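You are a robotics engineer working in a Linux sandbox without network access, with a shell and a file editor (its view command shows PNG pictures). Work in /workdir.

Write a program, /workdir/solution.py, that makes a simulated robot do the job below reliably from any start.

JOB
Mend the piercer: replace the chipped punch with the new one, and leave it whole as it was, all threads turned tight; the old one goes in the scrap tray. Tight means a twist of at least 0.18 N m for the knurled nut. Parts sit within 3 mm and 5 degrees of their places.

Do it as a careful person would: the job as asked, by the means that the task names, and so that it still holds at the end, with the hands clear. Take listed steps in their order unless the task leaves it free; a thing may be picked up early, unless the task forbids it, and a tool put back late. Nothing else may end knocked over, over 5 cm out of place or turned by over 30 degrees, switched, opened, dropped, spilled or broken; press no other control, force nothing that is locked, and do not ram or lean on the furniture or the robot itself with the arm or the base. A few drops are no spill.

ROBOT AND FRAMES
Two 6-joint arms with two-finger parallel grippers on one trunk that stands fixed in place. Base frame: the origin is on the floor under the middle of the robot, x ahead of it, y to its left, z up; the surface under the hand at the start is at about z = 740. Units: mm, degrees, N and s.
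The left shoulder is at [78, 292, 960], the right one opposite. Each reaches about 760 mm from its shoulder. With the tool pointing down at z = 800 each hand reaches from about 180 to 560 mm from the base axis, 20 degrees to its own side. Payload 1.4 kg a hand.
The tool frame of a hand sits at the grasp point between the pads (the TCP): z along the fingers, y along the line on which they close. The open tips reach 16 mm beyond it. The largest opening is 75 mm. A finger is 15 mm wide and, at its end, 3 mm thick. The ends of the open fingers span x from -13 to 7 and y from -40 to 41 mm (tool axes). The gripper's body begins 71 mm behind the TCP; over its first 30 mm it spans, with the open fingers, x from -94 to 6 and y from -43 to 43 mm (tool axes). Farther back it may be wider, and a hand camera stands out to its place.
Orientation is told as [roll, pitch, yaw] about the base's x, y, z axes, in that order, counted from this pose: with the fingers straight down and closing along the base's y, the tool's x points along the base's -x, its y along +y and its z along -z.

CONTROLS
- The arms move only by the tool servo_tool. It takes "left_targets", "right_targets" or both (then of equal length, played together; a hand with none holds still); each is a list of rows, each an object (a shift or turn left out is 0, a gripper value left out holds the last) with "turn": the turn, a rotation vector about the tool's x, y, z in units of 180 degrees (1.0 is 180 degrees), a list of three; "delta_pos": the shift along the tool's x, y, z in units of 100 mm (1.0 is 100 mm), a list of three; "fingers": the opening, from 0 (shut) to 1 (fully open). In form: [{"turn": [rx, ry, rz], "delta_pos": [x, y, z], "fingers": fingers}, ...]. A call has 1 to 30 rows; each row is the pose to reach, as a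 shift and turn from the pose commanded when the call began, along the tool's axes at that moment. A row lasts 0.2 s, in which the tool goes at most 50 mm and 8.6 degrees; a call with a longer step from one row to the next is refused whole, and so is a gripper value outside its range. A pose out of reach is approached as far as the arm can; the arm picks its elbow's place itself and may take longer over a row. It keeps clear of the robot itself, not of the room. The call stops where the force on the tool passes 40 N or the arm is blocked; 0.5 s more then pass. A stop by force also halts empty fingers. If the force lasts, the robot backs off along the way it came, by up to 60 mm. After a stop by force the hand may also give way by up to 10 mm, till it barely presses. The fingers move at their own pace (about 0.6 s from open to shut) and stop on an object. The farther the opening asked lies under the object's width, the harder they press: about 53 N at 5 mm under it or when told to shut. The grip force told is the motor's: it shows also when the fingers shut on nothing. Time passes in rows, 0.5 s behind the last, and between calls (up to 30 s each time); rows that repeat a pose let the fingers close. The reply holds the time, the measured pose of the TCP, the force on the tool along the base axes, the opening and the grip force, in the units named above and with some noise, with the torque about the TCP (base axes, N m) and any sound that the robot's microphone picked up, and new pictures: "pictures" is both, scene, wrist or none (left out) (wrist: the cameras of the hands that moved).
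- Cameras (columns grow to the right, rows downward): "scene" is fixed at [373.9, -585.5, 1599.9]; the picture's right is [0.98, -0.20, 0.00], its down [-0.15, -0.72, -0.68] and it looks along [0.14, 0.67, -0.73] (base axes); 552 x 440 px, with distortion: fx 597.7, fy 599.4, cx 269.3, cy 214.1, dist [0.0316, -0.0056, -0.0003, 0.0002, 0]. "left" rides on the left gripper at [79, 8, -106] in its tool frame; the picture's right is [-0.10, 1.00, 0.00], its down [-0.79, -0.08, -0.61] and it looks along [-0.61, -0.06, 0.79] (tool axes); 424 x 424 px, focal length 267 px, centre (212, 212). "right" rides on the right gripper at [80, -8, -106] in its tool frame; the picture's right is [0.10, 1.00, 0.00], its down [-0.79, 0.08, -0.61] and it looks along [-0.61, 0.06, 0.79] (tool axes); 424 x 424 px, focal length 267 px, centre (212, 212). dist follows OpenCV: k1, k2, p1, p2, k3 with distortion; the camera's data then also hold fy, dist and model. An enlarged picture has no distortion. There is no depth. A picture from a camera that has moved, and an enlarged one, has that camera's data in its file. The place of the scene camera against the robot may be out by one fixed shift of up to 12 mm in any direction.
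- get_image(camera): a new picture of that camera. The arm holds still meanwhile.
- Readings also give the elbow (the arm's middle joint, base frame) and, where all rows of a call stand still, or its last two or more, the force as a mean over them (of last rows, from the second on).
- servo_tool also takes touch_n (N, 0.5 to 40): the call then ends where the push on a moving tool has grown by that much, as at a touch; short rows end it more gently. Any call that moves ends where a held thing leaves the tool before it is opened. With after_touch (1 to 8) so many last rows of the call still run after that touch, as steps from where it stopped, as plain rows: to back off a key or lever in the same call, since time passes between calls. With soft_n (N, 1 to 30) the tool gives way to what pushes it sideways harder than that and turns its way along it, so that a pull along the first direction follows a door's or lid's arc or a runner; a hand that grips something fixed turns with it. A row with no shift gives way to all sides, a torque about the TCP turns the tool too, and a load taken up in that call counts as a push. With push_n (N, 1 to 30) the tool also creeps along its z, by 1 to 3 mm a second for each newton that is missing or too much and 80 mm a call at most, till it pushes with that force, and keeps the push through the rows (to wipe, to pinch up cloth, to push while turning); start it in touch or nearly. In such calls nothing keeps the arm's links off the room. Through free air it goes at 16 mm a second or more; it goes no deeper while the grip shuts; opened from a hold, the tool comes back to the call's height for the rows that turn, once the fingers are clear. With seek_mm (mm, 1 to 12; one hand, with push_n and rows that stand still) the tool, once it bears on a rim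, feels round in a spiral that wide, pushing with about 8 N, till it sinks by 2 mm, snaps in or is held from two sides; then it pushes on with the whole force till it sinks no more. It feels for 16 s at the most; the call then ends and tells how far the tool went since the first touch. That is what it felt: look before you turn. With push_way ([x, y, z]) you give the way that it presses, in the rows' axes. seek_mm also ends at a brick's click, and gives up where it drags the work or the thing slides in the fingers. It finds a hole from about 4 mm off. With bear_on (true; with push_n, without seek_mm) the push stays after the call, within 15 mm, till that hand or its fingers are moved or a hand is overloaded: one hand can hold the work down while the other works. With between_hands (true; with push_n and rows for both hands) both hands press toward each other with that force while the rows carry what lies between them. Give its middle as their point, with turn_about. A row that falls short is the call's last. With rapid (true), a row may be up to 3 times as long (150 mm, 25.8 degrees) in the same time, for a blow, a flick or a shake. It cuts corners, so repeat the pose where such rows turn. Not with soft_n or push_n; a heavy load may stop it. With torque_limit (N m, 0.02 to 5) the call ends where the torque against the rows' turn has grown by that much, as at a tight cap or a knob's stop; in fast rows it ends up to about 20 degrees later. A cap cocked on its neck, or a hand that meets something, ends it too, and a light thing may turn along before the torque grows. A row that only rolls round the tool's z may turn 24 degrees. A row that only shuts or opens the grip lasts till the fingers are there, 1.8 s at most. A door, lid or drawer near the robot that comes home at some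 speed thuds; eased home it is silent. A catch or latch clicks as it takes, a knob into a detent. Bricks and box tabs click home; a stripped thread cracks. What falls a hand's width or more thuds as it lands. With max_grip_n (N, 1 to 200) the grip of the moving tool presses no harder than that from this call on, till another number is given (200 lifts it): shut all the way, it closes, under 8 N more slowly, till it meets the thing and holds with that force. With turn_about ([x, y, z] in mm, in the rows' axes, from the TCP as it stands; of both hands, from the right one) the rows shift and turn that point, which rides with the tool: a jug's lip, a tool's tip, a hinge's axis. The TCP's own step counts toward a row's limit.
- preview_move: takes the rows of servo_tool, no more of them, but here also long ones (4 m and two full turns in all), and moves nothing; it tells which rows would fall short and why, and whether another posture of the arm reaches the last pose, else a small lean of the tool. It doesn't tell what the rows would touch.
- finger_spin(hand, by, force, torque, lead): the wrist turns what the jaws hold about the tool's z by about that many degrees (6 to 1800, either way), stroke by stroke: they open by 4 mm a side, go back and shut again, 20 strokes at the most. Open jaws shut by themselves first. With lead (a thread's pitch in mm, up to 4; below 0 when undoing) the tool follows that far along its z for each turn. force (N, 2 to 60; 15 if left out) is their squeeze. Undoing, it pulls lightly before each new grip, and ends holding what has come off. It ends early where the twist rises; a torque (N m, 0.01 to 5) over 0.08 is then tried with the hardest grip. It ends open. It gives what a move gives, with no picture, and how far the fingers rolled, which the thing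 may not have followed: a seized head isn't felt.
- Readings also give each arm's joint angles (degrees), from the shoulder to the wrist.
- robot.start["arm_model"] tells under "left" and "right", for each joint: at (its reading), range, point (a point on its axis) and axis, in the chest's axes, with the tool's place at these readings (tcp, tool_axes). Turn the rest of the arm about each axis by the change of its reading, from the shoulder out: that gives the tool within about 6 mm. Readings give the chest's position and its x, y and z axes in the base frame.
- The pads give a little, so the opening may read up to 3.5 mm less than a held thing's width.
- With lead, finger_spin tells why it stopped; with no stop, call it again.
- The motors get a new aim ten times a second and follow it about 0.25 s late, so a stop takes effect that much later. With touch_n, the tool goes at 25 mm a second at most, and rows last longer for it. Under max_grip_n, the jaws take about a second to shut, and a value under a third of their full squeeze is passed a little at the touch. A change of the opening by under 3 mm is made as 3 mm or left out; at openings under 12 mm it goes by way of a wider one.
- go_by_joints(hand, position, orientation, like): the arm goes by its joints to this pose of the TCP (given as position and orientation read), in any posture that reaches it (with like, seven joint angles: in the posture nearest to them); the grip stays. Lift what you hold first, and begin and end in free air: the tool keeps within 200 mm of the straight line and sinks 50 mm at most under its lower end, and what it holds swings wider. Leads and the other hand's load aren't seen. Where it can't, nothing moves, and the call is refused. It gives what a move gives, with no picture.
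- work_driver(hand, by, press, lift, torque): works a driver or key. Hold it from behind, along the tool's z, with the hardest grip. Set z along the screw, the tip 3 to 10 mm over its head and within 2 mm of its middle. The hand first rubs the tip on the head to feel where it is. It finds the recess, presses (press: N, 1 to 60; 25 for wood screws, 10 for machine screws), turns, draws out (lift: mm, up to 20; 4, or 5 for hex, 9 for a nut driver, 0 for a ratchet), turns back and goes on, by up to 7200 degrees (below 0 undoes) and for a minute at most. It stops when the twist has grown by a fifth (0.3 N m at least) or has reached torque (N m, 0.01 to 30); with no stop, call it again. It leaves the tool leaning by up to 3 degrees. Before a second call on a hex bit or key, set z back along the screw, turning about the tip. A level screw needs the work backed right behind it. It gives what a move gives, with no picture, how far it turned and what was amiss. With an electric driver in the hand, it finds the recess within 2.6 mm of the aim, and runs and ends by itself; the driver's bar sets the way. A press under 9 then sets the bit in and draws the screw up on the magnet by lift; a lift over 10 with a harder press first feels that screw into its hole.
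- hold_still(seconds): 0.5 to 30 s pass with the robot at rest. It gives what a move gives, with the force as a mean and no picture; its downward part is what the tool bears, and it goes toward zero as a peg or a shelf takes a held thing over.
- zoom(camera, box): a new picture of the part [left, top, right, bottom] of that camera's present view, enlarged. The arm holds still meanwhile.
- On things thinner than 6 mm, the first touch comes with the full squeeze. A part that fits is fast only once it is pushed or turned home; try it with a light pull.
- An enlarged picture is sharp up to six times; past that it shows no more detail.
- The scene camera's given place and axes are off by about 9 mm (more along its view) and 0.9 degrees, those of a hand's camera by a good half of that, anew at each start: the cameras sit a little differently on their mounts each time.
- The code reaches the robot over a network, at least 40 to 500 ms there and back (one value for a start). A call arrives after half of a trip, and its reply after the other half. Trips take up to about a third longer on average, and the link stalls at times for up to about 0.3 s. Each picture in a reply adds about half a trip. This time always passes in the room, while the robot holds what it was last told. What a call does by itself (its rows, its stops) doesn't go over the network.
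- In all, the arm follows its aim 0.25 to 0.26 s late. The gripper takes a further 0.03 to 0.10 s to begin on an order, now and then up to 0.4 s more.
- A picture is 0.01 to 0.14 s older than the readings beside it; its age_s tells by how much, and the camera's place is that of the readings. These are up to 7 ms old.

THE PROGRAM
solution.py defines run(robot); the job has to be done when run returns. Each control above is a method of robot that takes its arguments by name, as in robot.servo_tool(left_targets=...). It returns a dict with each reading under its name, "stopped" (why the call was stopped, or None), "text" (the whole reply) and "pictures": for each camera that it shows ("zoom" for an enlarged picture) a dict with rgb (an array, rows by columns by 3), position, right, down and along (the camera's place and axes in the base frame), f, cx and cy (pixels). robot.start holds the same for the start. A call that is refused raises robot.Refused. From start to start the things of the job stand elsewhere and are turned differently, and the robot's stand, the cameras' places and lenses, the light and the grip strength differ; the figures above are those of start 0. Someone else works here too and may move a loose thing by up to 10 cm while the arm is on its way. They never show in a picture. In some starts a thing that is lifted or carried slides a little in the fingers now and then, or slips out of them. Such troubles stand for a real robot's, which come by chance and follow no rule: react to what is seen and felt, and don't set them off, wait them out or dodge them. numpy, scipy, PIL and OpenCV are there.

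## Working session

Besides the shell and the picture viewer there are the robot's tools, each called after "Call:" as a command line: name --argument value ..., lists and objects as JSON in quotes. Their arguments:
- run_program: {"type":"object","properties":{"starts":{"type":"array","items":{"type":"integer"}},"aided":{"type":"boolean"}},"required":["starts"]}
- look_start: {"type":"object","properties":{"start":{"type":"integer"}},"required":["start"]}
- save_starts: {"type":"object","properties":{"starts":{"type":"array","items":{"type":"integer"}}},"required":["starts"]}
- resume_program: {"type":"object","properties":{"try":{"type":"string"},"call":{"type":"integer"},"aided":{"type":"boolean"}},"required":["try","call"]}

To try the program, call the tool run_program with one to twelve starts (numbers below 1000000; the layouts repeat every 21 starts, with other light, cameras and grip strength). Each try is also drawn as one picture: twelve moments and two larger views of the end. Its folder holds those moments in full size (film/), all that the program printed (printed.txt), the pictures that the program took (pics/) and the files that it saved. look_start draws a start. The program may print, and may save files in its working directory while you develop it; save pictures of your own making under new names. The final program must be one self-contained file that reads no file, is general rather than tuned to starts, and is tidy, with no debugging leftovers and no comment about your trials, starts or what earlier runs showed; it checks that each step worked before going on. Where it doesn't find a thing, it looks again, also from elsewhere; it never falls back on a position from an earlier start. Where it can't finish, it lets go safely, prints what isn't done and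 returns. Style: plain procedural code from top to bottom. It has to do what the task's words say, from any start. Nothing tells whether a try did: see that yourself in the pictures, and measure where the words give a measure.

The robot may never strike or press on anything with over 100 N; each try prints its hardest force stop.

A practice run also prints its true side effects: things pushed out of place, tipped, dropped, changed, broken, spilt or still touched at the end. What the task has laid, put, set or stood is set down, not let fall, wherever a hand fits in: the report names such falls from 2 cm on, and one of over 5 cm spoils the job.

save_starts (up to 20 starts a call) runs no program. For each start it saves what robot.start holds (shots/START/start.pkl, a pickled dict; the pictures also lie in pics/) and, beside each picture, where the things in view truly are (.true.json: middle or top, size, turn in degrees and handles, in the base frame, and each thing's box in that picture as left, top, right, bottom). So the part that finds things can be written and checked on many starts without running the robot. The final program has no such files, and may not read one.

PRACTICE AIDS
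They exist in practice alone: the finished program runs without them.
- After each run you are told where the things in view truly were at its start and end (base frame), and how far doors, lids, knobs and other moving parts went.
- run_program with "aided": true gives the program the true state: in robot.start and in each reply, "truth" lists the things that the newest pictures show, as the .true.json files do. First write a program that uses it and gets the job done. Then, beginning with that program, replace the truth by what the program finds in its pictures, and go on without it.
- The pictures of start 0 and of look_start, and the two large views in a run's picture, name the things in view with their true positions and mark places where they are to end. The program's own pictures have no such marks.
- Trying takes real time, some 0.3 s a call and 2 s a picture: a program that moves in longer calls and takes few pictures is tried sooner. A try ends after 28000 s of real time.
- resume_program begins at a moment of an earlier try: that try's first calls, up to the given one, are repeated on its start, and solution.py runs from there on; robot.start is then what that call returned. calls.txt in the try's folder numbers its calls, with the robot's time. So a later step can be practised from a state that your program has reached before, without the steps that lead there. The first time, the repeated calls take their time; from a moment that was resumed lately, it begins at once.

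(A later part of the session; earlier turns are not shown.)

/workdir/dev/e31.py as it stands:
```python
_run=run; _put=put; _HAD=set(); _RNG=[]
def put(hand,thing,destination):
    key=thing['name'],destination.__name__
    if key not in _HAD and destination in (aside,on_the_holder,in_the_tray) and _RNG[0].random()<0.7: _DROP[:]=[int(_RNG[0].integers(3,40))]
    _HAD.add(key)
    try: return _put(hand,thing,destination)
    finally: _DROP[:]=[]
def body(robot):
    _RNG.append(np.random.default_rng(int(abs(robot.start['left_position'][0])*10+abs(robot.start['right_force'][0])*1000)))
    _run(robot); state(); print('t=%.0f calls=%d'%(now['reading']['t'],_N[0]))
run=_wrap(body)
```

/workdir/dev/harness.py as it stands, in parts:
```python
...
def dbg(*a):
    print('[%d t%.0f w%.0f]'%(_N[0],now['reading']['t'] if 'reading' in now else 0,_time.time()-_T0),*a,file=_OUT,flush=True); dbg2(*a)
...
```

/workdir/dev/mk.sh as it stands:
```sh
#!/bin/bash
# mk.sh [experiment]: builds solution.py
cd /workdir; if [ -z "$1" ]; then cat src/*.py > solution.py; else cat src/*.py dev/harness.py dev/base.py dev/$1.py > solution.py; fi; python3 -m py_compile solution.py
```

View /workdir/mine/a.png

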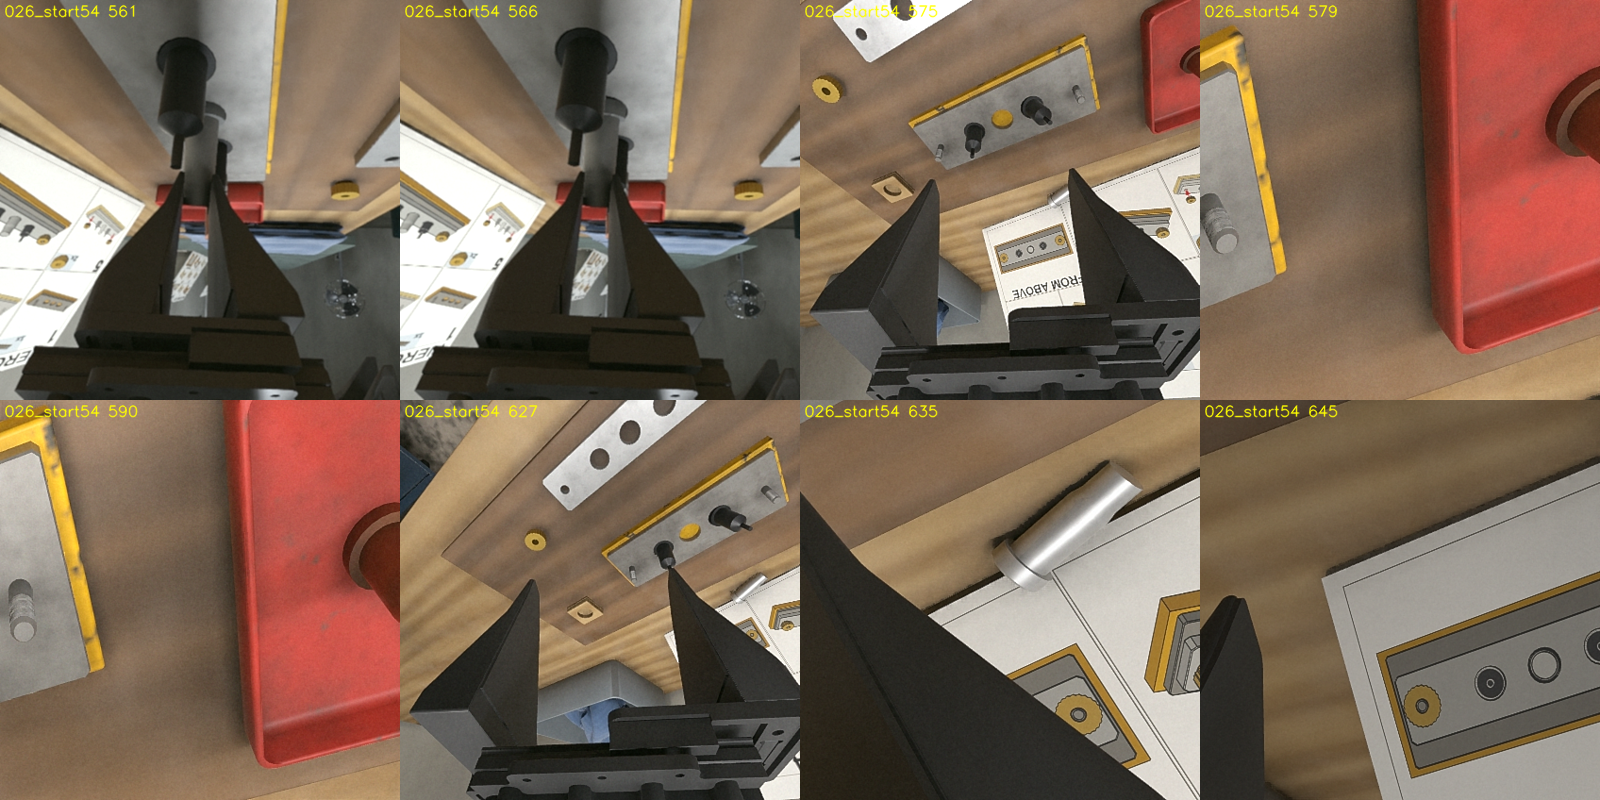

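```bash
cd /workdir && dev/mk.sh full && sed -n '/^def fit_in/,/^def set_down/p;/^def put/,$p' src/70_handle.py && cp solution.py dev/solution_027.py && rm -rf src_027 && cp -r src src_027
```

```text
def fit_in(hand, thing, target):
    """Brings the held thing over its place on the holder and fits it there; says whether it is down.

    Strokes that stop over the rim show how far the arm is off, and the next is aimed against that. One that goes on
    and is held up, bears lightly; after that the aim is varied, too. The plate hides the holder, so it looks from beside it.
    """
    rim = raised(target, thing['rim'] - target[2, 3])
    hides, shift, end, misses, snags = thing['solids'] is PLATE, np.zeros(3), 4, 0, 0
    for stroke in range(14):
        if hides and (stroke == 0 or misses and end < 0):
            sink(hand, frame(shift - (50, 0, 0)) @ rim @ inverse(thing['grip']), 4, trust=0.5 * (stroke == 0))
            look(hand)
            sight_grip(hand)
        vary = frame(min(2.0, 0.5 * misses) * np.array([np.cos(2.4 * misses), np.sin(2.4 * misses), 0]) * (misses > 1))
        sink(hand, frame(shift) @ vary @ rim @ inverse(thing['grip']), end, trust=0)
        lag = load_off(hand, vary @ raised(rim, end))
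        if not hides:
            look(hand)
            sight_grip(hand)
        off = load_off(hand, rim)
        dbg('stroke', thing['name'], end, 'lag', lag, 'off', off, 'F', now['reading'][hand + '_force'])
        if end < 0 and off[2] < -4:
            for beyond in (8, 20):
                lower(hand, frame(shift) @ target, beyond)
                dbg('home', load_off(hand, target), now['reading'][hand + '_force'])
                if load_off(hand, target)[2] < 2.5:
                    return True
        else:
            shift -= np.clip(lag, -6, 6) * (1, 1, end > 0) * (0.5 if stroke else 0.9)
        misses, snags = misses + (end < 0), snags + (end > 0 and off[2] > 9)
        if snags > 2:
            break
        end = -12 if np.hypot(*off[:2]) < 3.5 and abs(off[2]) < 9 else 4
    return False


def set_down(hand, thing, target):
def put(hand, thing, destination):
    """Takes the held thing to its destination and lets go of it there; says whether it has, or still holds it.

    A thing that does not go onto its seat is then bound aside, for a new grip.
    """
    on_holder, tray = destination is on_the_holder, now['things']['tray']
    target = easiest(hand, thing, destination(thing), thing['grip'], edge_points(standing()))[1]
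    thing['near seat'] = thing['near seat'] or on_holder
    convey(hand, target, TRAY_TOP if destination is in_the_tray else 0)
    picture = look(hand)
    sight_grip(hand)
    if not on_holder:
        if destination is in_the_tray and not confirm(hand, picture, tray, 12):
            tray['place'] = None
            return False
        review(hand, picture)
        if min(np.linalg.norm(gap(target, pose)[:3]) for pose in destination(thing)) > 15:
            return False
        if not set_down(hand, thing, target):
            return False
    elif not fit_in(hand, thing, target):
        thing['bound for'] = aside
        return False
    let_go(hand, 'holder' if on_holder else 'loose')
    thing['near seat'] = on_holder
    rise(hand)
    expect(hand, thing, 8)
    dbg('put', thing['name'], thing['place'], thing['pose'][:3, 3], 'lean %.0f' % lean_of(thing['pose']))
    if on_holder and abs(thing['pose'][2, 3] - target[2, 3]) > 4:
        raise Missed('the %s is not down on its seat' % thing['name'])
    return True
```

Call:
run_program --starts '[60,61,62,63,64,65,70,72,74,75,79,80]'

```text
start 60: the program ran to its end; ended at 1511 s after 724 calls; force stops 0; side effects: none; picture: runs/027_start60/film.png
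truly, at the start (base frame, mm): thin punch middle [501.0, 56.0, 792.0], turned -90.0 degrees; thin punch middle [501.0, -16.0, 792.0], turned -90.0 degrees; new punch middle [471.0, -131.0, 780.0], turned 101.0 degrees; retainer plate middle [501.0, 20.0, 777.0], turned -90.0 degrees; knurled nut middle [501.0, 104.0, 790.0], turned -90.0 degrees; knurled nut middle [501.0, -64.0, 790.0], turned -90.0 degrees; chipped punch middle [501.0, 20.0, 792.0], turned -90.0 degrees; scrap tray top [618.0, 8.0, 756.0], turned 14.0 degrees; punch holder middle [501.0, 20.0, 775.0], turned -90.0 degrees; repair board middle [481.0, 20.0, 746.0], turned -90.0 degrees; punch stand middle [541.0, -180.0, 758.0], turned -90.0 degrees; scrap tray middle [618.0, 8.0, 764.0], turned -166.0 degrees; folded work shirt middle [489.0, 546.0, 769.0], turned -89.0 degrees; folded work shirt middle [506.0, 551.0, 749.0], turned -91.0 degrees
truly, at the end (base frame, mm): thin punch middle [500.0, 56.0, 792.0], turned -90.0 degrees; thin punch middle [500.0, -16.0, 792.0], turned -90.0 degrees; new punch middle [500.0, 21.0, 792.0], turned 144.0 degrees; retainer plate middle [501.0, 20.0, 777.0], turned -90.0 degrees; knurled nut middle [500.0, 105.0, 790.0], turned -29.0 degrees; knurled nut middle [500.0, -63.0, 790.0], turned -8.0 degrees; chipped punch middle [625.0, 15.0, 784.0], turned -29.0 degrees; scrap tray top [618.0, 8.0, 756.0], turned 14.0 degrees; folded work shirt middle [489.0, 546.0, 769.0], turned -89.0 degrees; punch stand middle [541.0, -180.0, 758.0], turned -90.0 degrees; folded work shirt middle [506.0, 551.0, 749.0], turned -91.0 degrees; repair board middle [481.0, 20.0, 746.0], turned -90.0 degrees; punch holder middle [500.0, 21.0, 775.0], turned -90.0 degrees
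The piercer is mended.
t=1511 calls=724

start 61: the program ran to its end; ended at 1719 s after 827 calls; force stops 0; side effects: none; picture: runs/027_start61/film.png
truly, at the start (base frame, mm): thin punch middle [551.0, 156.0, 792.0], turned -90.0 degrees; thin punch middle [551.0, 84.0, 792.0], turned -90.0 degrees; new punch middle [553.0, -67.0, 780.0], turned 47.0 degrees; retainer plate middle [551.0, 120.0, 777.0], turned -90.0 degrees; knurled nut middle [551.0, 204.0, 790.0], turned -90.0 degrees; knurled nut middle [551.0, 36.0, 790.0], turned -90.0 degrees; chipped punch middle [551.0, 120.0, 792.0], turned -90.0 degrees; scrap tray top [581.0, 325.0, 756.0], turned 90.0 degrees; scrap tray middle [581.0, 325.0, 764.0], turned -90.0 degrees; repair board middle [531.0, 120.0, 746.0], turned -90.0 degrees; punch holder middle [551.0, 120.0, 775.0], turned -90.0 degrees; punch stand middle [591.0, -80.0, 758.0], turned -90.0 degrees
truly, at the end (base frame, mm): thin punch middle [548.0, 154.0, 792.0], turned -91.0 degrees; thin punch middle [547.0, 82.0, 792.0], turned -91.0 degrees; new punch middle [548.0, 118.0, 792.0], turned 17.0 degrees; retainer plate middle [547.0, 118.0, 777.0], turned -92.0 degrees; knurled nut middle [549.0, 203.0, 790.0], turned -16.0 degrees; knurled nut middle [546.0, 35.0, 790.0], turned -71.0 degrees; chipped punch middle [585.0, 325.0, 784.0], turned -32.0 degrees; scrap tray top [581.0, 325.0, 756.0], turned 90.0 degrees; scrap tray middle [581.0, 325.0, 764.0], turned -90.0 degrees; folded work shirt middle [539.0, 646.0, 769.0], turned -89.0 degrees; punch stand middle [591.0, -80.0, 758.0], turned -90.0 degrees; folded work shirt middle [556.0, 651.0, 749.0], turned -91.0 degrees; repair board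 middle [531.0, 120.0, 746.0], turned -90.0 degrees; punch holder middle [547.0, 119.0, 775.0], turned -91.0 degrees
The piercer is mended.
t=1718 calls=827

start 62: the program ran to its end; ended at 1733 s after 748 calls; force stops 0; side effects: none; picture: runs/027_start62/film.png
truly, at the start (base frame, mm): thin punch middle [501.0, 56.0, 792.0], turned -90.0 degrees; thin punch middle [501.0, -16.0, 792.0], turned -90.0 degrees; new punch middle [474.0, -197.0, 780.0], turned -170.0 degrees; retainer plate middle [501.0, 20.0, 777.0], turned -90.0 degrees; knurled nut middle [501.0, 104.0, 790.0], turned -90.0 degrees; knurled nut middle [501.0, -64.0, 790.0], turned -90.0 degrees; chipped punch middle [501.0, 20.0, 792.0], turned -90.0 degrees; scrap tray top [531.0, 225.0, 756.0], turned 90.0 degrees; scrap tray middle [531.0, 225.0, 764.0], turned -90.0 degrees; punch holder middle [501.0, 20.0, 775.0], turned -90.0 degrees; repair board middle [481.0, 20.0, 746.0], turned -90.0 degrees; punch stand middle [541.0, -180.0, 758.0], turned -90.0 degrees; folded work shirt middle [490.0, 546.0, 769.0], turned -89.0 degrees; folded work shirt middle [507.0, 551.0, 749.0], turned -91.0 degrees
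truly, at the end (base frame, mm): thin punch middle [500.0, 57.0, 792.0], turned -89.0 degrees; thin punch middle [500.0, -15.0, 792.0], turned -90.0 degrees; new punch middle [500.0, 20.0, 792.0], turned -128.0 degrees; retainer plate middle [500.0, 21.0, 777.0], turned -91.0 degrees; knurled nut middle [500.0, 104.0, 790.0], turned -30.0 degrees; knurled nut middle [500.0, -64.0, 790.0], turned -28.0 degrees; chipped punch middle [534.0, 226.0, 784.0], turned -47.0 degrees; scrap tray top [531.0, 225.0, 756.0], turned 90.0 degrees; scrap tray middle [531.0, 225.0, 764.0], turned -90.0 degrees; folded work shirt middle [490.0, 546.0, 769.0], turned -89.0 degrees; punch stand middle [541.0, -180.0, 758.0], turned -90.0 degrees; folded work shirt middle [507.0, 551.0, 749.0], turned -91.0 degrees; repair board middle [481.0, 20.0, 746.0], turned -90.0 degrees; punch holder middle [500.0, 20.0, 775.0], turned -90.0 degrees
The piercer is mended.
t=1733 calls=748

start 63: the program ran to its end; ended at 1747 s after 763 calls; force stops 0; side effects: none; picture: runs/027_start63/film.png
truly, at the start (base frame, mm): thin punch middle [501.0, 106.0, 792.0], turned -90.0 degrees; thin punch middle [501.0, 34.0, 792.0], turned -90.0 degrees; new punch middle [608.0, -174.0, 780.0], turned -130.0 degrees; retainer plate middle [501.0, 70.0, 777.0], turned -90.0 degrees; knurled nut middle [501.0, 154.0, 790.0], turned -90.0 degrees; knurled nut middle [501.0, -14.0, 790.0], turned -90.0 degrees; chipped punch middle [501.0, 70.0, 792.0], turned -90.0 degrees; scrap tray top [531.0, 275.0, 756.0], turned 90.0 degrees; scrap tray middle [531.0, 275.0, 764.0], turned -90.0 degrees; punch holder middle [501.0, 70.0, 775.0], turned -90.0 degrees; repair board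 middle [481.0, 70.0, 746.0], turned -90.0 degrees; punch stand middle [541.0, -130.0, 758.0], turned -90.0 degrees
truly, at the end (base frame, mm): thin punch middle [500.0, 106.0, 792.0], turned -90.0 degrees; thin punch middle [500.0, 34.0, 792.0], turned -90.0 degrees; new punch middle [500.0, 70.0, 792.0], turned -130.0 degrees; retainer plate middle [500.0, 70.0, 777.0], turned -91.0 degrees; knurled nut middle [500.0, 154.0, 790.0], turned -17.0 degrees; knurled nut middle [500.0, -14.0, 790.0], turned -149.0 degrees; chipped punch middle [531.0, 277.0, 784.0], turned -30.0 degrees; scrap tray top [531.0, 275.0, 756.0], turned 90.0 degrees; scrap tray middle [531.0, 275.0, 764.0], turned -90.0 degrees; folded work shirt middle [489.0, 596.0, 769.0], turned -89.0 degrees; punch stand middle [541.0, -130.0, 758.0], turned -90.0 degrees; folded work shirt middle [506.0, 601.0, 749.0], turned -91.0 degrees; repair board middle [481.0, 70.0, 746.0], turned -90.0 degrees; punch holder middle [500.0, 70.0, 775.0], turned -90.0 degrees
The piercer is mended.
t=1747 calls=763

start 64: the program ran to its end; ended at 1644 s after 751 calls; force stops 0; side effects: none; picture: runs/027_start64/film.png
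truly, at the start (base frame, mm): thin punch middle [501.0, 56.0, 792.0], turned -90.0 degrees; thin punch middle [501.0, -16.0, 792.0], turned -90.0 degrees; new punch middle [620.0, -138.0, 780.0], turned -171.0 degrees; retainer plate middle [501.0, 20.0, 777.0], turned -90.0 degrees; knurled nut middle [501.0, 104.0, 790.0], turned -90.0 degrees; knurled nut middle [501.0, -64.0, 790.0], turned -90.0 degrees; chipped punch middle [501.0, 20.0, 792.0], turned -90.0 degrees; scrap tray top [531.0, 225.0, 756.0], turned 90.0 degrees; repair board middle [481.0, 20.0, 746.0], turned -90.0 degrees; punch holder middle [501.0, 20.0, 775.0], turned -90.0 degrees; scrap tray middle [531.0, 225.0, 764.0], turned -90.0 degrees; punch stand middle [541.0, -180.0, 758.0], turned -90.0 degrees
truly, at the end (base frame, mm): thin punch middle [501.0, 56.0, 792.0], turned -89.0 degrees; thin punch middle [501.0, -16.0, 792.0], turned -90.0 degrees; new punch middle [501.0, 20.0, 792.0], turned -112.0 degrees; retainer plate middle [501.0, 19.0, 777.0], turned -91.0 degrees; knurled nut middle [501.0, 104.0, 790.0], turned -34.0 degrees; knurled nut middle [501.0, -64.0, 790.0], turned -43.0 degrees; chipped punch middle [536.0, 220.0, 784.0], turned -45.0 degrees; scrap tray top [531.0, 225.0, 756.0], turned 90.0 degrees; scrap tray middle [531.0, 225.0, 764.0], turned -90.0 degrees; folded work shirt middle [490.0, 546.0, 769.0], turned -89.0 degrees; punch stand middle [541.0, -180.0, 758.0], turned -90.0 degrees; folded work shirt middle [507.0, 551.0, 749.0], turned -91.0 degrees; repair board middle [481.0, 20.0, 746.0], turned -90.0 degrees; punch holder middle [501.0, 20.0, 775.0], turned -90.0 degrees
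The piercer is mended.
t=1644 calls=751

start 65: the program ran to its end; ended at 1684 s after 807 calls; force stops 0; side effects: none; picture: runs/027_start65/film.png
truly, at the start (base frame, mm): thin punch middle [501.0, -44.0, 792.0], turned -90.0 degrees; thin punch middle [501.0, -116.0, 792.0], turned -90.0 degrees; new punch middle [590.0, -308.0, 780.0], turned 93.0 degrees; retainer plate middle [501.0, -80.0, 777.0], turned -90.0 degrees; knurled nut middle [501.0, 4.0, 790.0], turned -90.0 degrees; knurled nut middle [501.0, -164.0, 790.0], turned -90.0 degrees; chipped punch middle [501.0, -80.0, 792.0], turned -90.0 degrees; scrap tray top [531.0, 125.0, 756.0], turned 90.0 degrees; punch stand middle [541.0, -280.0, 758.0], turned -90.0 degrees; punch holder middle [501.0, -80.0, 775.0], turned -90.0 degrees; repair board middle [481.0, -80.0, 746.0], turned -90.0 degrees; scrap tray middle [531.0, 125.0, 764.0], turned -90.0 degrees
truly, at the end (base frame, mm): thin punch middle [498.0, -43.0, 792.0], turned -89.0 degrees; thin punch middle [499.0, -115.0, 792.0], turned -89.0 degrees; new punch middle [499.0, -79.0, 792.0], turned 152.0 degrees; retainer plate middle [499.0, -78.0, 777.0], turned -89.0 degrees; knurled nut middle [497.0, 5.0, 790.0], turned -122.0 degrees; knurled nut middle [500.0, -163.0, 790.0], turned 165.0 degrees; chipped punch middle [527.0, 130.0, 784.0], turned -133.0 degrees; scrap tray top [531.0, 125.0, 756.0], turned 90.0 degrees; scrap tray middle [531.0, 125.0, 764.0], turned -90.0 degrees; folded work shirt middle [490.0, 446.0, 769.0], turned -89.0 degrees; punch stand middle [541.0, -280.0, 758.0], turned -90.0 degrees; folded work shirt middle [507.0, 451.0, 749.0], turned -91.0 degrees; repair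 board middle [481.0, -80.0, 746.0], turned -90.0 degrees; punch holder middle [498.0, -79.0, 775.0], turned -89.0 degrees
The piercer is mended.
t=1684 calls=807

start 70: the program ran to its end; ended at 1491 s after 706 calls; force stops 0; side effects: none; picture: runs/027_start70/film.png
truly, at the start (base frame, mm): thin punch middle [501.0, 56.0, 792.0], turned -90.0 degrees; thin punch middle [501.0, -16.0, 792.0], turned -90.0 degrees; new punch middle [619.0, -153.0, 780.0], turned 146.0 degrees; retainer plate middle [501.0, 20.0, 777.0], turned -90.0 degrees; knurled nut middle [501.0, 104.0, 790.0], turned -90.0 degrees; knurled nut middle [501.0, -64.0, 790.0], turned -90.0 degrees; chipped punch middle [501.0, 20.0, 792.0], turned -90.0 degrees; scrap tray top [531.0, 225.0, 756.0], turned 90.0 degrees; scrap tray middle [531.0, 225.0, 764.0], turned -90.0 degrees; punch holder middle [501.0, 20.0, 775.0], turned -90.0 degrees; repair board middle [481.0, 20.0, 746.0], turned -90.0 degrees; folded work shirt middle [490.0, 546.0, 769.0], turned -89.0 degrees; punch stand middle [541.0, -180.0, 758.0], turned -90.0 degrees; folded work shirt middle [507.0, 551.0, 749.0], turned -91.0 degrees
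truly, at the end (base frame, mm): thin punch middle [500.0, 56.0, 792.0], turned -90.0 degrees; thin punch middle [500.0, -16.0, 792.0], turned -90.0 degrees; new punch middle [500.0, 20.0, 792.0], turned -169.0 degrees; retainer plate middle [501.0, 20.0, 777.0], turned -90.0 degrees; knurled nut middle [500.0, 104.0, 790.0], turned -29.0 degrees; knurled nut middle [500.0, -64.0, 790.0], turned -22.0 degrees; chipped punch middle [536.0, 225.0, 784.0], turned -45.0 degrees; scrap tray top [531.0, 225.0, 756.0], turned 90.0 degrees; scrap tray middle [531.0, 225.0, 764.0], turned -90.0 degrees; folded work shirt middle [490.0, 546.0, 769.0], turned -89.0 degrees; punch stand middle [541.0, -180.0, 758.0], turned -90.0 degrees; folded work shirt middle [507.0, 551.0, 749.0], turned -91.0 degrees; repair board middle [481.0, 20.0, 746.0], turned -90.0 degrees; punch holder middle [500.0, 20.0, 775.0], turned -90.0 degrees
The piercer is mended.
t=1491 calls=706

start 72: the program ran to its end; ended at 1632 s after 787 calls; force stops 0; side effects: none; picture: runs/027_start72/film.png
truly, at the start (base frame, mm): thin punch middle [501.0, 106.0, 792.0], turned -90.0 degrees; thin punch middle [501.0, 34.0, 792.0], turned -90.0 degrees; new punch middle [539.0, -167.0, 780.0], turned 91.0 degrees; retainer plate middle [501.0, 70.0, 777.0], turned -90.0 degrees; knurled nut middle [501.0, 154.0, 790.0], turned -90.0 degrees; knurled nut middle [501.0, -14.0, 790.0], turned -90.0 degrees; chipped punch middle [501.0, 70.0, 792.0], turned -90.0 degrees; scrap tray top [531.0, 275.0, 756.0], turned 90.0 degrees; repair board middle [481.0, 70.0, 746.0], turned -90.0 degrees; punch holder middle [501.0, 70.0, 775.0], turned -90.0 degrees; scrap tray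 middle [531.0, 275.0, 764.0], turned -90.0 degrees; punch stand middle [541.0, -130.0, 758.0], turned -90.0 degrees
truly, at the end (base frame, mm): thin punch middle [500.0, 106.0, 792.0], turned -88.0 degrees; thin punch middle [500.0, 34.0, 792.0], turned -90.0 degrees; new punch middle [500.0, 70.0, 792.0], turned 87.0 degrees; retainer plate middle [500.0, 71.0, 777.0], turned -91.0 degrees; knurled nut middle [500.0, 154.0, 790.0], turned -16.0 degrees; knurled nut middle [500.0, -14.0, 790.0], turned -144.0 degrees; chipped punch middle [534.0, 270.0, 784.0], turned -30.0 degrees; scrap tray top [531.0, 275.0, 756.0], turned 90.0 degrees; scrap tray middle [531.0, 275.0, 764.0], turned -90.0 degrees; folded work shirt middle [490.0, 596.0, 769.0], turned -89.0 degrees; punch stand middle [541.0, -130.0, 758.0], turned -90.0 degrees; folded work shirt middle [507.0, 601.0, 749.0], turned -91.0 degrees; repair board middle [481.0, 70.0, 746.0], turned -90.0 degrees; punch holder middle [500.0, 70.0, 775.0], turned -90.0 degrees
The piercer is mended.
t=1632 calls=787

start 74: the program ran to its end; ended at 1613 s after 773 calls; force stops 0; side effects: none; picture: runs/027_start74/film.png
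truly, at the start (base frame, mm): thin punch middle [501.0, 106.0, 792.0], turned -90.0 degrees; thin punch middle [501.0, 34.0, 792.0], turned -90.0 degrees; new punch middle [557.0, -96.0, 780.0], turned 16.0 degrees; retainer plate middle [501.0, 70.0, 777.0], turned -90.0 degrees; knurled nut middle [501.0, 154.0, 790.0], turned -90.0 degrees; knurled nut middle [501.0, -14.0, 790.0], turned -90.0 degrees; chipped punch middle [501.0, 70.0, 792.0], turned -90.0 degrees; scrap tray top [529.0, 246.0, 756.0], turned -82.0 degrees; punch holder middle [501.0, 70.0, 775.0], turned -90.0 degrees; repair board middle [481.0, 70.0, 746.0], turned -90.0 degrees; scrap tray middle [529.0, 246.0, 764.0], turned 98.0 degrees; punch stand middle [541.0, -131.0, 758.0], turned -91.0 degrees
truly, at the end (base frame, mm): thin punch middle [500.0, 106.0, 792.0], turned -90.0 degrees; thin punch middle [499.0, 34.0, 792.0], turned -90.0 degrees; new punch middle [499.0, 70.0, 792.0], turned 48.0 degrees; retainer plate middle [500.0, 70.0, 777.0], turned -90.0 degrees; knurled nut middle [500.0, 154.0, 790.0], turned -17.0 degrees; knurled nut middle [499.0, -14.0, 790.0], turned -61.0 degrees; chipped punch middle [533.0, 246.0, 784.0], turned -31.0 degrees; scrap tray top [529.0, 246.0, 756.0], turned -82.0 degrees; folded work shirt middle [490.0, 596.0, 769.0], turned -89.0 degrees; punch stand middle [541.0, -131.0, 758.0], turned -91.0 degrees; scrap tray middle [529.0, 246.0, 764.0], turned 98.0 degrees; folded work shirt middle [507.0, 601.0, 749.0], turned -91.0 degrees; repair board middle [481.0, 70.0, 746.0], turned -90.0 degrees; punch holder middle [500.0, 70.0, 775.0], turned -90.0 degrees
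The piercer is mended.
t=1613 calls=773

start 75: the program ran to its end; ended at 1513 s after 730 calls; force stops 0; side effects: none; picture: runs/027_start75/film.png
truly, at the start (base frame, mm): thin punch middle [501.0, 156.0, 792.0], turned -90.0 degrees; thin punch middle [501.0, 84.0, 792.0], turned -90.0 degrees; new punch middle [614.0, -100.0, 780.0], turned 5.0 degrees; retainer plate middle [501.0, 120.0, 777.0], turned -90.0 degrees; knurled nut middle [501.0, 204.0, 790.0], turned -90.0 degrees; knurled nut middle [501.0, 36.0, 790.0], turned -90.0 degrees; chipped punch middle [501.0, 120.0, 792.0], turned -90.0 degrees; scrap tray top [531.0, 325.0, 756.0], turned 90.0 degrees; repair board middle [481.0, 120.0, 746.0], turned -90.0 degrees; punch holder middle [501.0, 120.0, 775.0], turned -90.0 degrees; scrap tray middle [531.0, 325.0, 764.0], turned -90.0 degrees; punch stand middle [541.0, -80.0, 758.0], turned -90.0 degrees
truly, at the end (base frame, mm): thin punch middle [500.0, 157.0, 792.0], turned -90.0 degrees; thin punch middle [500.0, 85.0, 792.0], turned -90.0 degrees; new punch middle [500.0, 121.0, 792.0], turned 5.0 degrees; retainer plate middle [501.0, 120.0, 777.0], turned -90.0 degrees; knurled nut middle [500.0, 205.0, 790.0], turned -16.0 degrees; knurled nut middle [500.0, 37.0, 790.0], turned -132.0 degrees; chipped punch middle [527.0, 328.0, 784.0], turned -32.0 degrees; scrap tray top [531.0, 325.0, 756.0], turned 90.0 degrees; folded work shirt middle [489.0, 646.0, 769.0], turned -89.0 degrees; scrap tray middle [531.0, 325.0, 764.0], turned -90.0 degrees; punch stand middle [541.0, -80.0, 758.0], turned -90.0 degrees; folded work shirt middle [506.0, 651.0, 749.0], turned -91.0 degrees; repair board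 middle [481.0, 120.0, 746.0], turned -90.0 degrees; punch holder middle [500.0, 121.0, 775.0], turned -90.0 degrees
The piercer is mended.
t=1513 calls=730

start 79: the program ran to its end; ended at 1664 s after 806 calls; force stops 0; side effects: none; picture: runs/027_start79/film.png
truly, at the start (base frame, mm): thin punch middle [501.0, 106.0, 792.0], turned -90.0 degrees; thin punch middle [501.0, 34.0, 792.0], turned -90.0 degrees; new punch middle [602.0, -138.0, 780.0], turned -84.0 degrees; retainer plate middle [501.0, 70.0, 777.0], turned -90.0 degrees; knurled nut middle [501.0, 154.0, 790.0], turned -90.0 degrees; knurled nut middle [501.0, -14.0, 790.0], turned -90.0 degrees; chipped punch middle [501.0, 70.0, 792.0], turned -90.0 degrees; scrap tray top [531.0, 275.0, 756.0], turned 90.0 degrees; scrap tray middle [531.0, 275.0, 764.0], turned -90.0 degrees; punch holder middle [501.0, 70.0, 775.0], turned -90.0 degrees; repair board middle [481.0, 70.0, 746.0], turned -90.0 degrees; folded work shirt middle [490.0, 596.0, 769.0], turned -89.0 degrees; folded work shirt middle [507.0, 601.0, 749.0], turned -91.0 degrees
truly, at the end (base frame, mm): thin punch middle [500.0, 106.0, 792.0], turned -90.0 degrees; thin punch middle [500.0, 34.0, 792.0], turned -90.0 degrees; new punch middle [500.0, 70.0, 792.0], turned -88.0 degrees; retainer plate middle [500.0, 69.0, 777.0], turned -90.0 degrees; knurled nut middle [500.0, 154.0, 790.0], turned -16.0 degrees; knurled nut middle [499.0, -14.0, 790.0], turned -142.0 degrees; chipped punch middle [531.0, 274.0, 784.0], turned -31.0 degrees; scrap tray top [531.0, 275.0, 756.0], turned 90.0 degrees; scrap tray middle [531.0, 275.0, 764.0], turned -90.0 degrees; folded work shirt middle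 [490.0, 596.0, 769.0], turned -89.0 degrees; punch stand middle [541.0, -130.0, 758.0], turned -90.0 degrees; folded work shirt middle [507.0, 601.0, 749.0], turned -91.0 degrees; repair board middle [481.0, 70.0, 746.0], turned -90.0 degrees; punch holder middle [500.0, 70.0, 775.0], turned -90.0 degrees
The piercer is mended.
t=1664 calls=806

start 80: the program ran to its end; ended at 1877 s after 750 calls; force stops 0; side effects: none; picture: runs/027_start80/film.png
truly, at the start (base frame, mm): thin punch middle [501.0, 106.0, 792.0], turned -90.0 degrees; thin punch middle [501.0, 34.0, 792.0], turned -90.0 degrees; new punch middle [596.0, -112.0, 780.0], turned 161.0 degrees; retainer plate middle [501.0, 70.0, 777.0], turned -90.0 degrees; knurled nut middle [501.0, 154.0, 790.0], turned -90.0 degrees; knurled nut middle [501.0, -14.0, 790.0], turned -90.0 degrees; chipped punch middle [501.0, 70.0, 792.0], turned -90.0 degrees; scrap tray top [531.0, 275.0, 756.0], turned 90.0 degrees; scrap tray middle [531.0, 275.0, 764.0], turned -90.0 degrees; punch holder middle [501.0, 70.0, 775.0], turned -90.0 degrees; repair board middle [481.0, 70.0, 746.0], turned -90.0 degrees
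truly, at the end (base frame, mm): thin punch middle [500.0, 106.0, 792.0], turned -90.0 degrees; thin punch middle [500.0, 34.0, 792.0], turned -90.0 degrees; new punch middle [500.0, 70.0, 792.0], turned -154.0 degrees; retainer plate middle [500.0, 70.0, 777.0], turned -90.0 degrees; knurled nut middle [501.0, 154.0, 790.0], turned -17.0 degrees; knurled nut middle [500.0, -14.0, 790.0], turned -63.0 degrees; chipped punch middle [530.0, 274.0, 784.0], turned -31.0 degrees; scrap tray top [531.0, 275.0, 756.0], turned 90.0 degrees; scrap tray middle [531.0, 275.0, 764.0], turned -90.0 degrees; folded work shirt middle [490.0, 596.0, 769.0], turned -89.0 degrees; punch stand middle [541.0, -130.0, 758.0], turned -90.0 degrees; folded work shirt middle [507.0, 601.0, 749.0], turned -91.0 degrees; repair board middle [481.0, 70.0, 746.0], turned -90.0 degrees; punch holder middle [500.0, 70.0, 775.0], turned -90.0 degrees
The piercer is mended.
t=1877 calls=750
```

```bash
cd /workdir; for s in 60 61 62 63 64 65 70 72 74 75 79 80; do echo "== $s: strokes $(grep -c '\] stroke ' runs/027_start$s/log.txt)"; grep -h "MISSED\|STOPPED\|rake\|TEXT\|not tight" runs/027_start$s/log.txt | cut -c1-150; done; grep -h "pulled" runs/027_*/all.txt | awk '{printf "%.0f ", $5}'; echo; grep -h "\] grip" runs/027_*/all.txt | awk '{gsub(/[][]/," "); s=sqrt($4*$4+$5*$5+$6*$6); if (s>6 || $3<0.45) print}'
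```

```text
== 60: strokes 10
== 61: strokes 8
== 62: strokes 9
[286 t689 w910] STOPPED servo_tool stopped in row 3 (left hand): the held thing left the tool; the commanded pose is now the measured one
[286 t691 w910] MISSED the plate has slipped
[705 t1633 w2053] STOPPED servo_tool stopped in row 17 (right hand): the held thing left the tool; the commanded pose is now the measured one
== 63: strokes 8
== 64: strokes 8
[433 t931 w1176] STOPPED servo_tool stopped in row 6 (left hand): the held thing left the tool; the commanded pose is now the measured one
[433 t932 w1176] MISSED the left nut has slipped
== 65: strokes 11
== 70: strokes 8
[398 t831 w1037] MISSED the left nut is not where it was
== 72: strokes 10
[588 t1207 w1564] STOPPED servo_tool stopped in row 18 (left hand): the held thing left the tool; the commanded pose is now the measured one
== 74: strokes 9
[589 t1221 w1580] STOPPED servo_tool stopped in row 6 (right hand): the held thing left the tool; the commanded pose is now the measured one
[589 t1222 w1580] MISSED the right nut has slipped
== 75: strokes 8
== 79: strokes 14
== 80: strokes 8
1 12 1 2 13 3 3 2 3 2 3 14 2 2 17 2 12 1 12 1 2 2 2 13 1 1 14 2 14 2 14 16 2 2 2 2 3 12 12 1 15 2 2 2 2 14 1 3 13 3 2 2 2 16 1 2 14 15 0 1 16 2 2 2 2 15 1 15 2 2 2 2 14 1 12 
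 511  grip 0.8262834122280667   6.57 -0.13 -5.01 -0.    0.01 -0.   
 462  grip 0.7121361890563653   6.83 -0.26 -5.59 -0.    0.01  0.   
 648  grip 0.6759319500498019  -5.14 -0.01  4.57 -0.   -0.01  0.   
 426  grip 0.807109231998669   5.22  0.17 -4.35  0.01  0.01 -0.   
 367  grip 0.4064084444404271  -5.02 -0.12  3.2   0.01  0.01 -0.   
```

View /workdir/runs/027_start61/film.png

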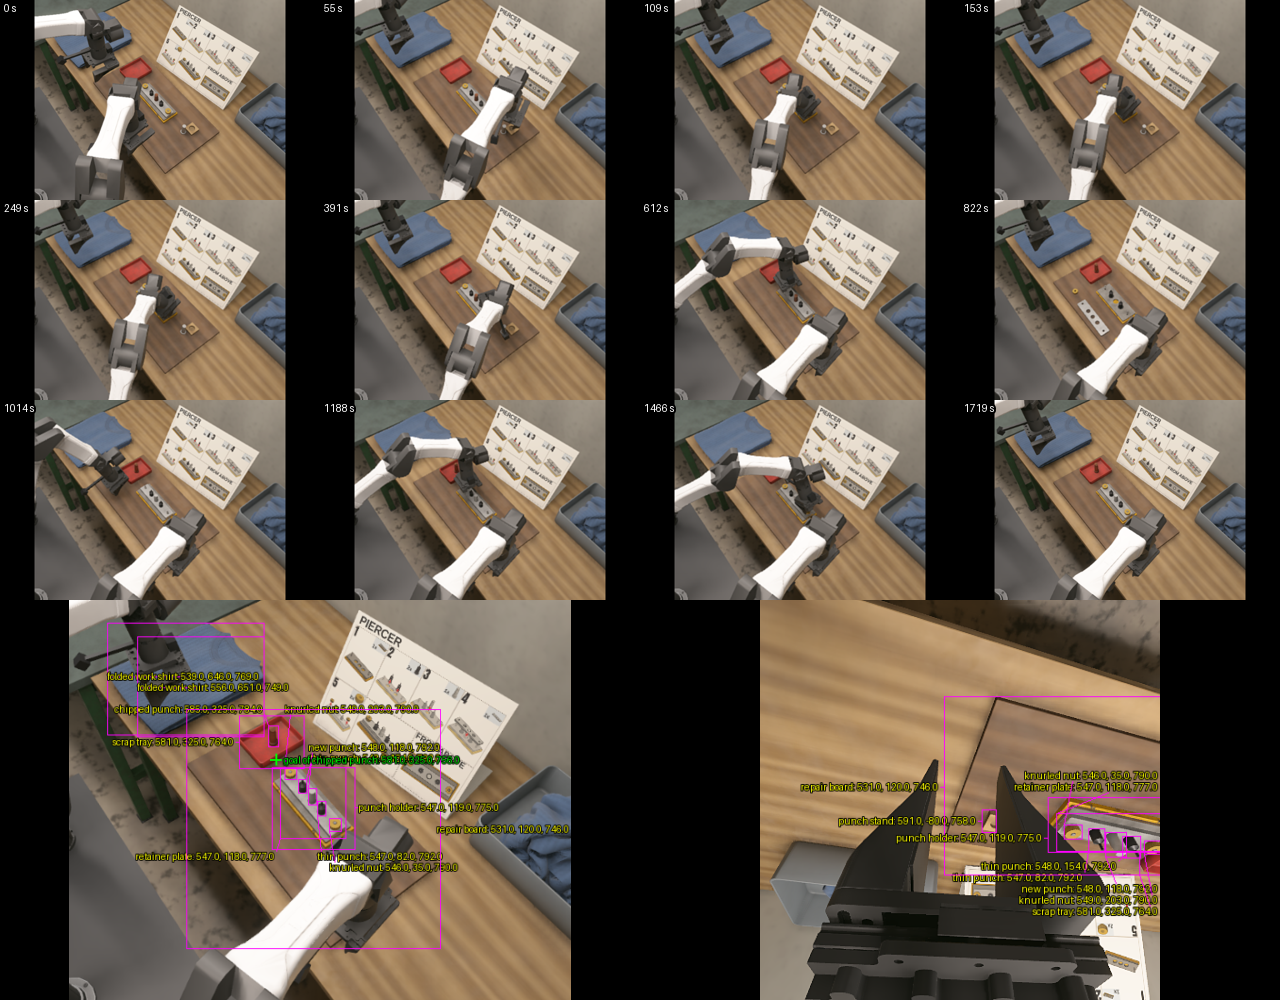

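```bash
cd /workdir && python3 -c "
import json;print([t for t in json.load(open('shots/0/pics/000_scene.true.json'))['things'] if t['name']=='punch holder'])"; cat dev/base.py; cat > dev/e32.py <<'E'
import inspect as _ins
_look=look; _HP=[None]; _EV=[]
def _note(name):
    f=globals()[name]
    def g(*a,**k):
        _EV.append(name+('%+.0f'%a[4] if name=='swing' and len(a)>4 else '')); return f(*a,**k)
    globals()[name]=g
for _n in ('pinch','swing','tighten','swing_back','fit_in','rake','move','sink','lower','shut_on'): _note(_n)
def look(hand):
    p=_look(hand); tr=_TRUTH.get('last')
    if tr:
        L=tr if isinstance(tr,list) else tr['things']; o=[t for t in L if t['name']=='punch holder']
        if o:
            c=np.r_[o[0]['centre'][:2],o[0]['yaw']]
            if _HP[0] is not None and np.abs(c-_HP[0]).max()>0.05: dbg('CREEP',c-_HP[0],hand,[e for k,e in enumerate(_EV) if k==0 or e!=_EV[k-1]])
            _HP[0]=c; _EV[:]=[]
    return p
E
cat dev/e31.py >> dev/e32.py; dev/mk.sh e32 && echo built
```

```text
[{'name': 'punch holder', 'centre': [501.0, 70.0, 775.0], 'size': [210.0, 80.0, 46.0], 'yaw': -90.0, 'tilt': 0, 'foot_top_z': [752.0, 798.0], 'box': [236, 208, 304, 311]}]
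def err(hand,goal):
    e=outer_gap(goal,tool_pose(hand)); e[3:]*=57.3; return e.round(1)
def state():
    for t in now['things'].values(): dbg('  ',t['name'],t['place'],t['pose'][:3,3],'yaw %.0f lean %.1f'%(yaw_of(t['pose']),lean_of(t['pose'])))
built
```

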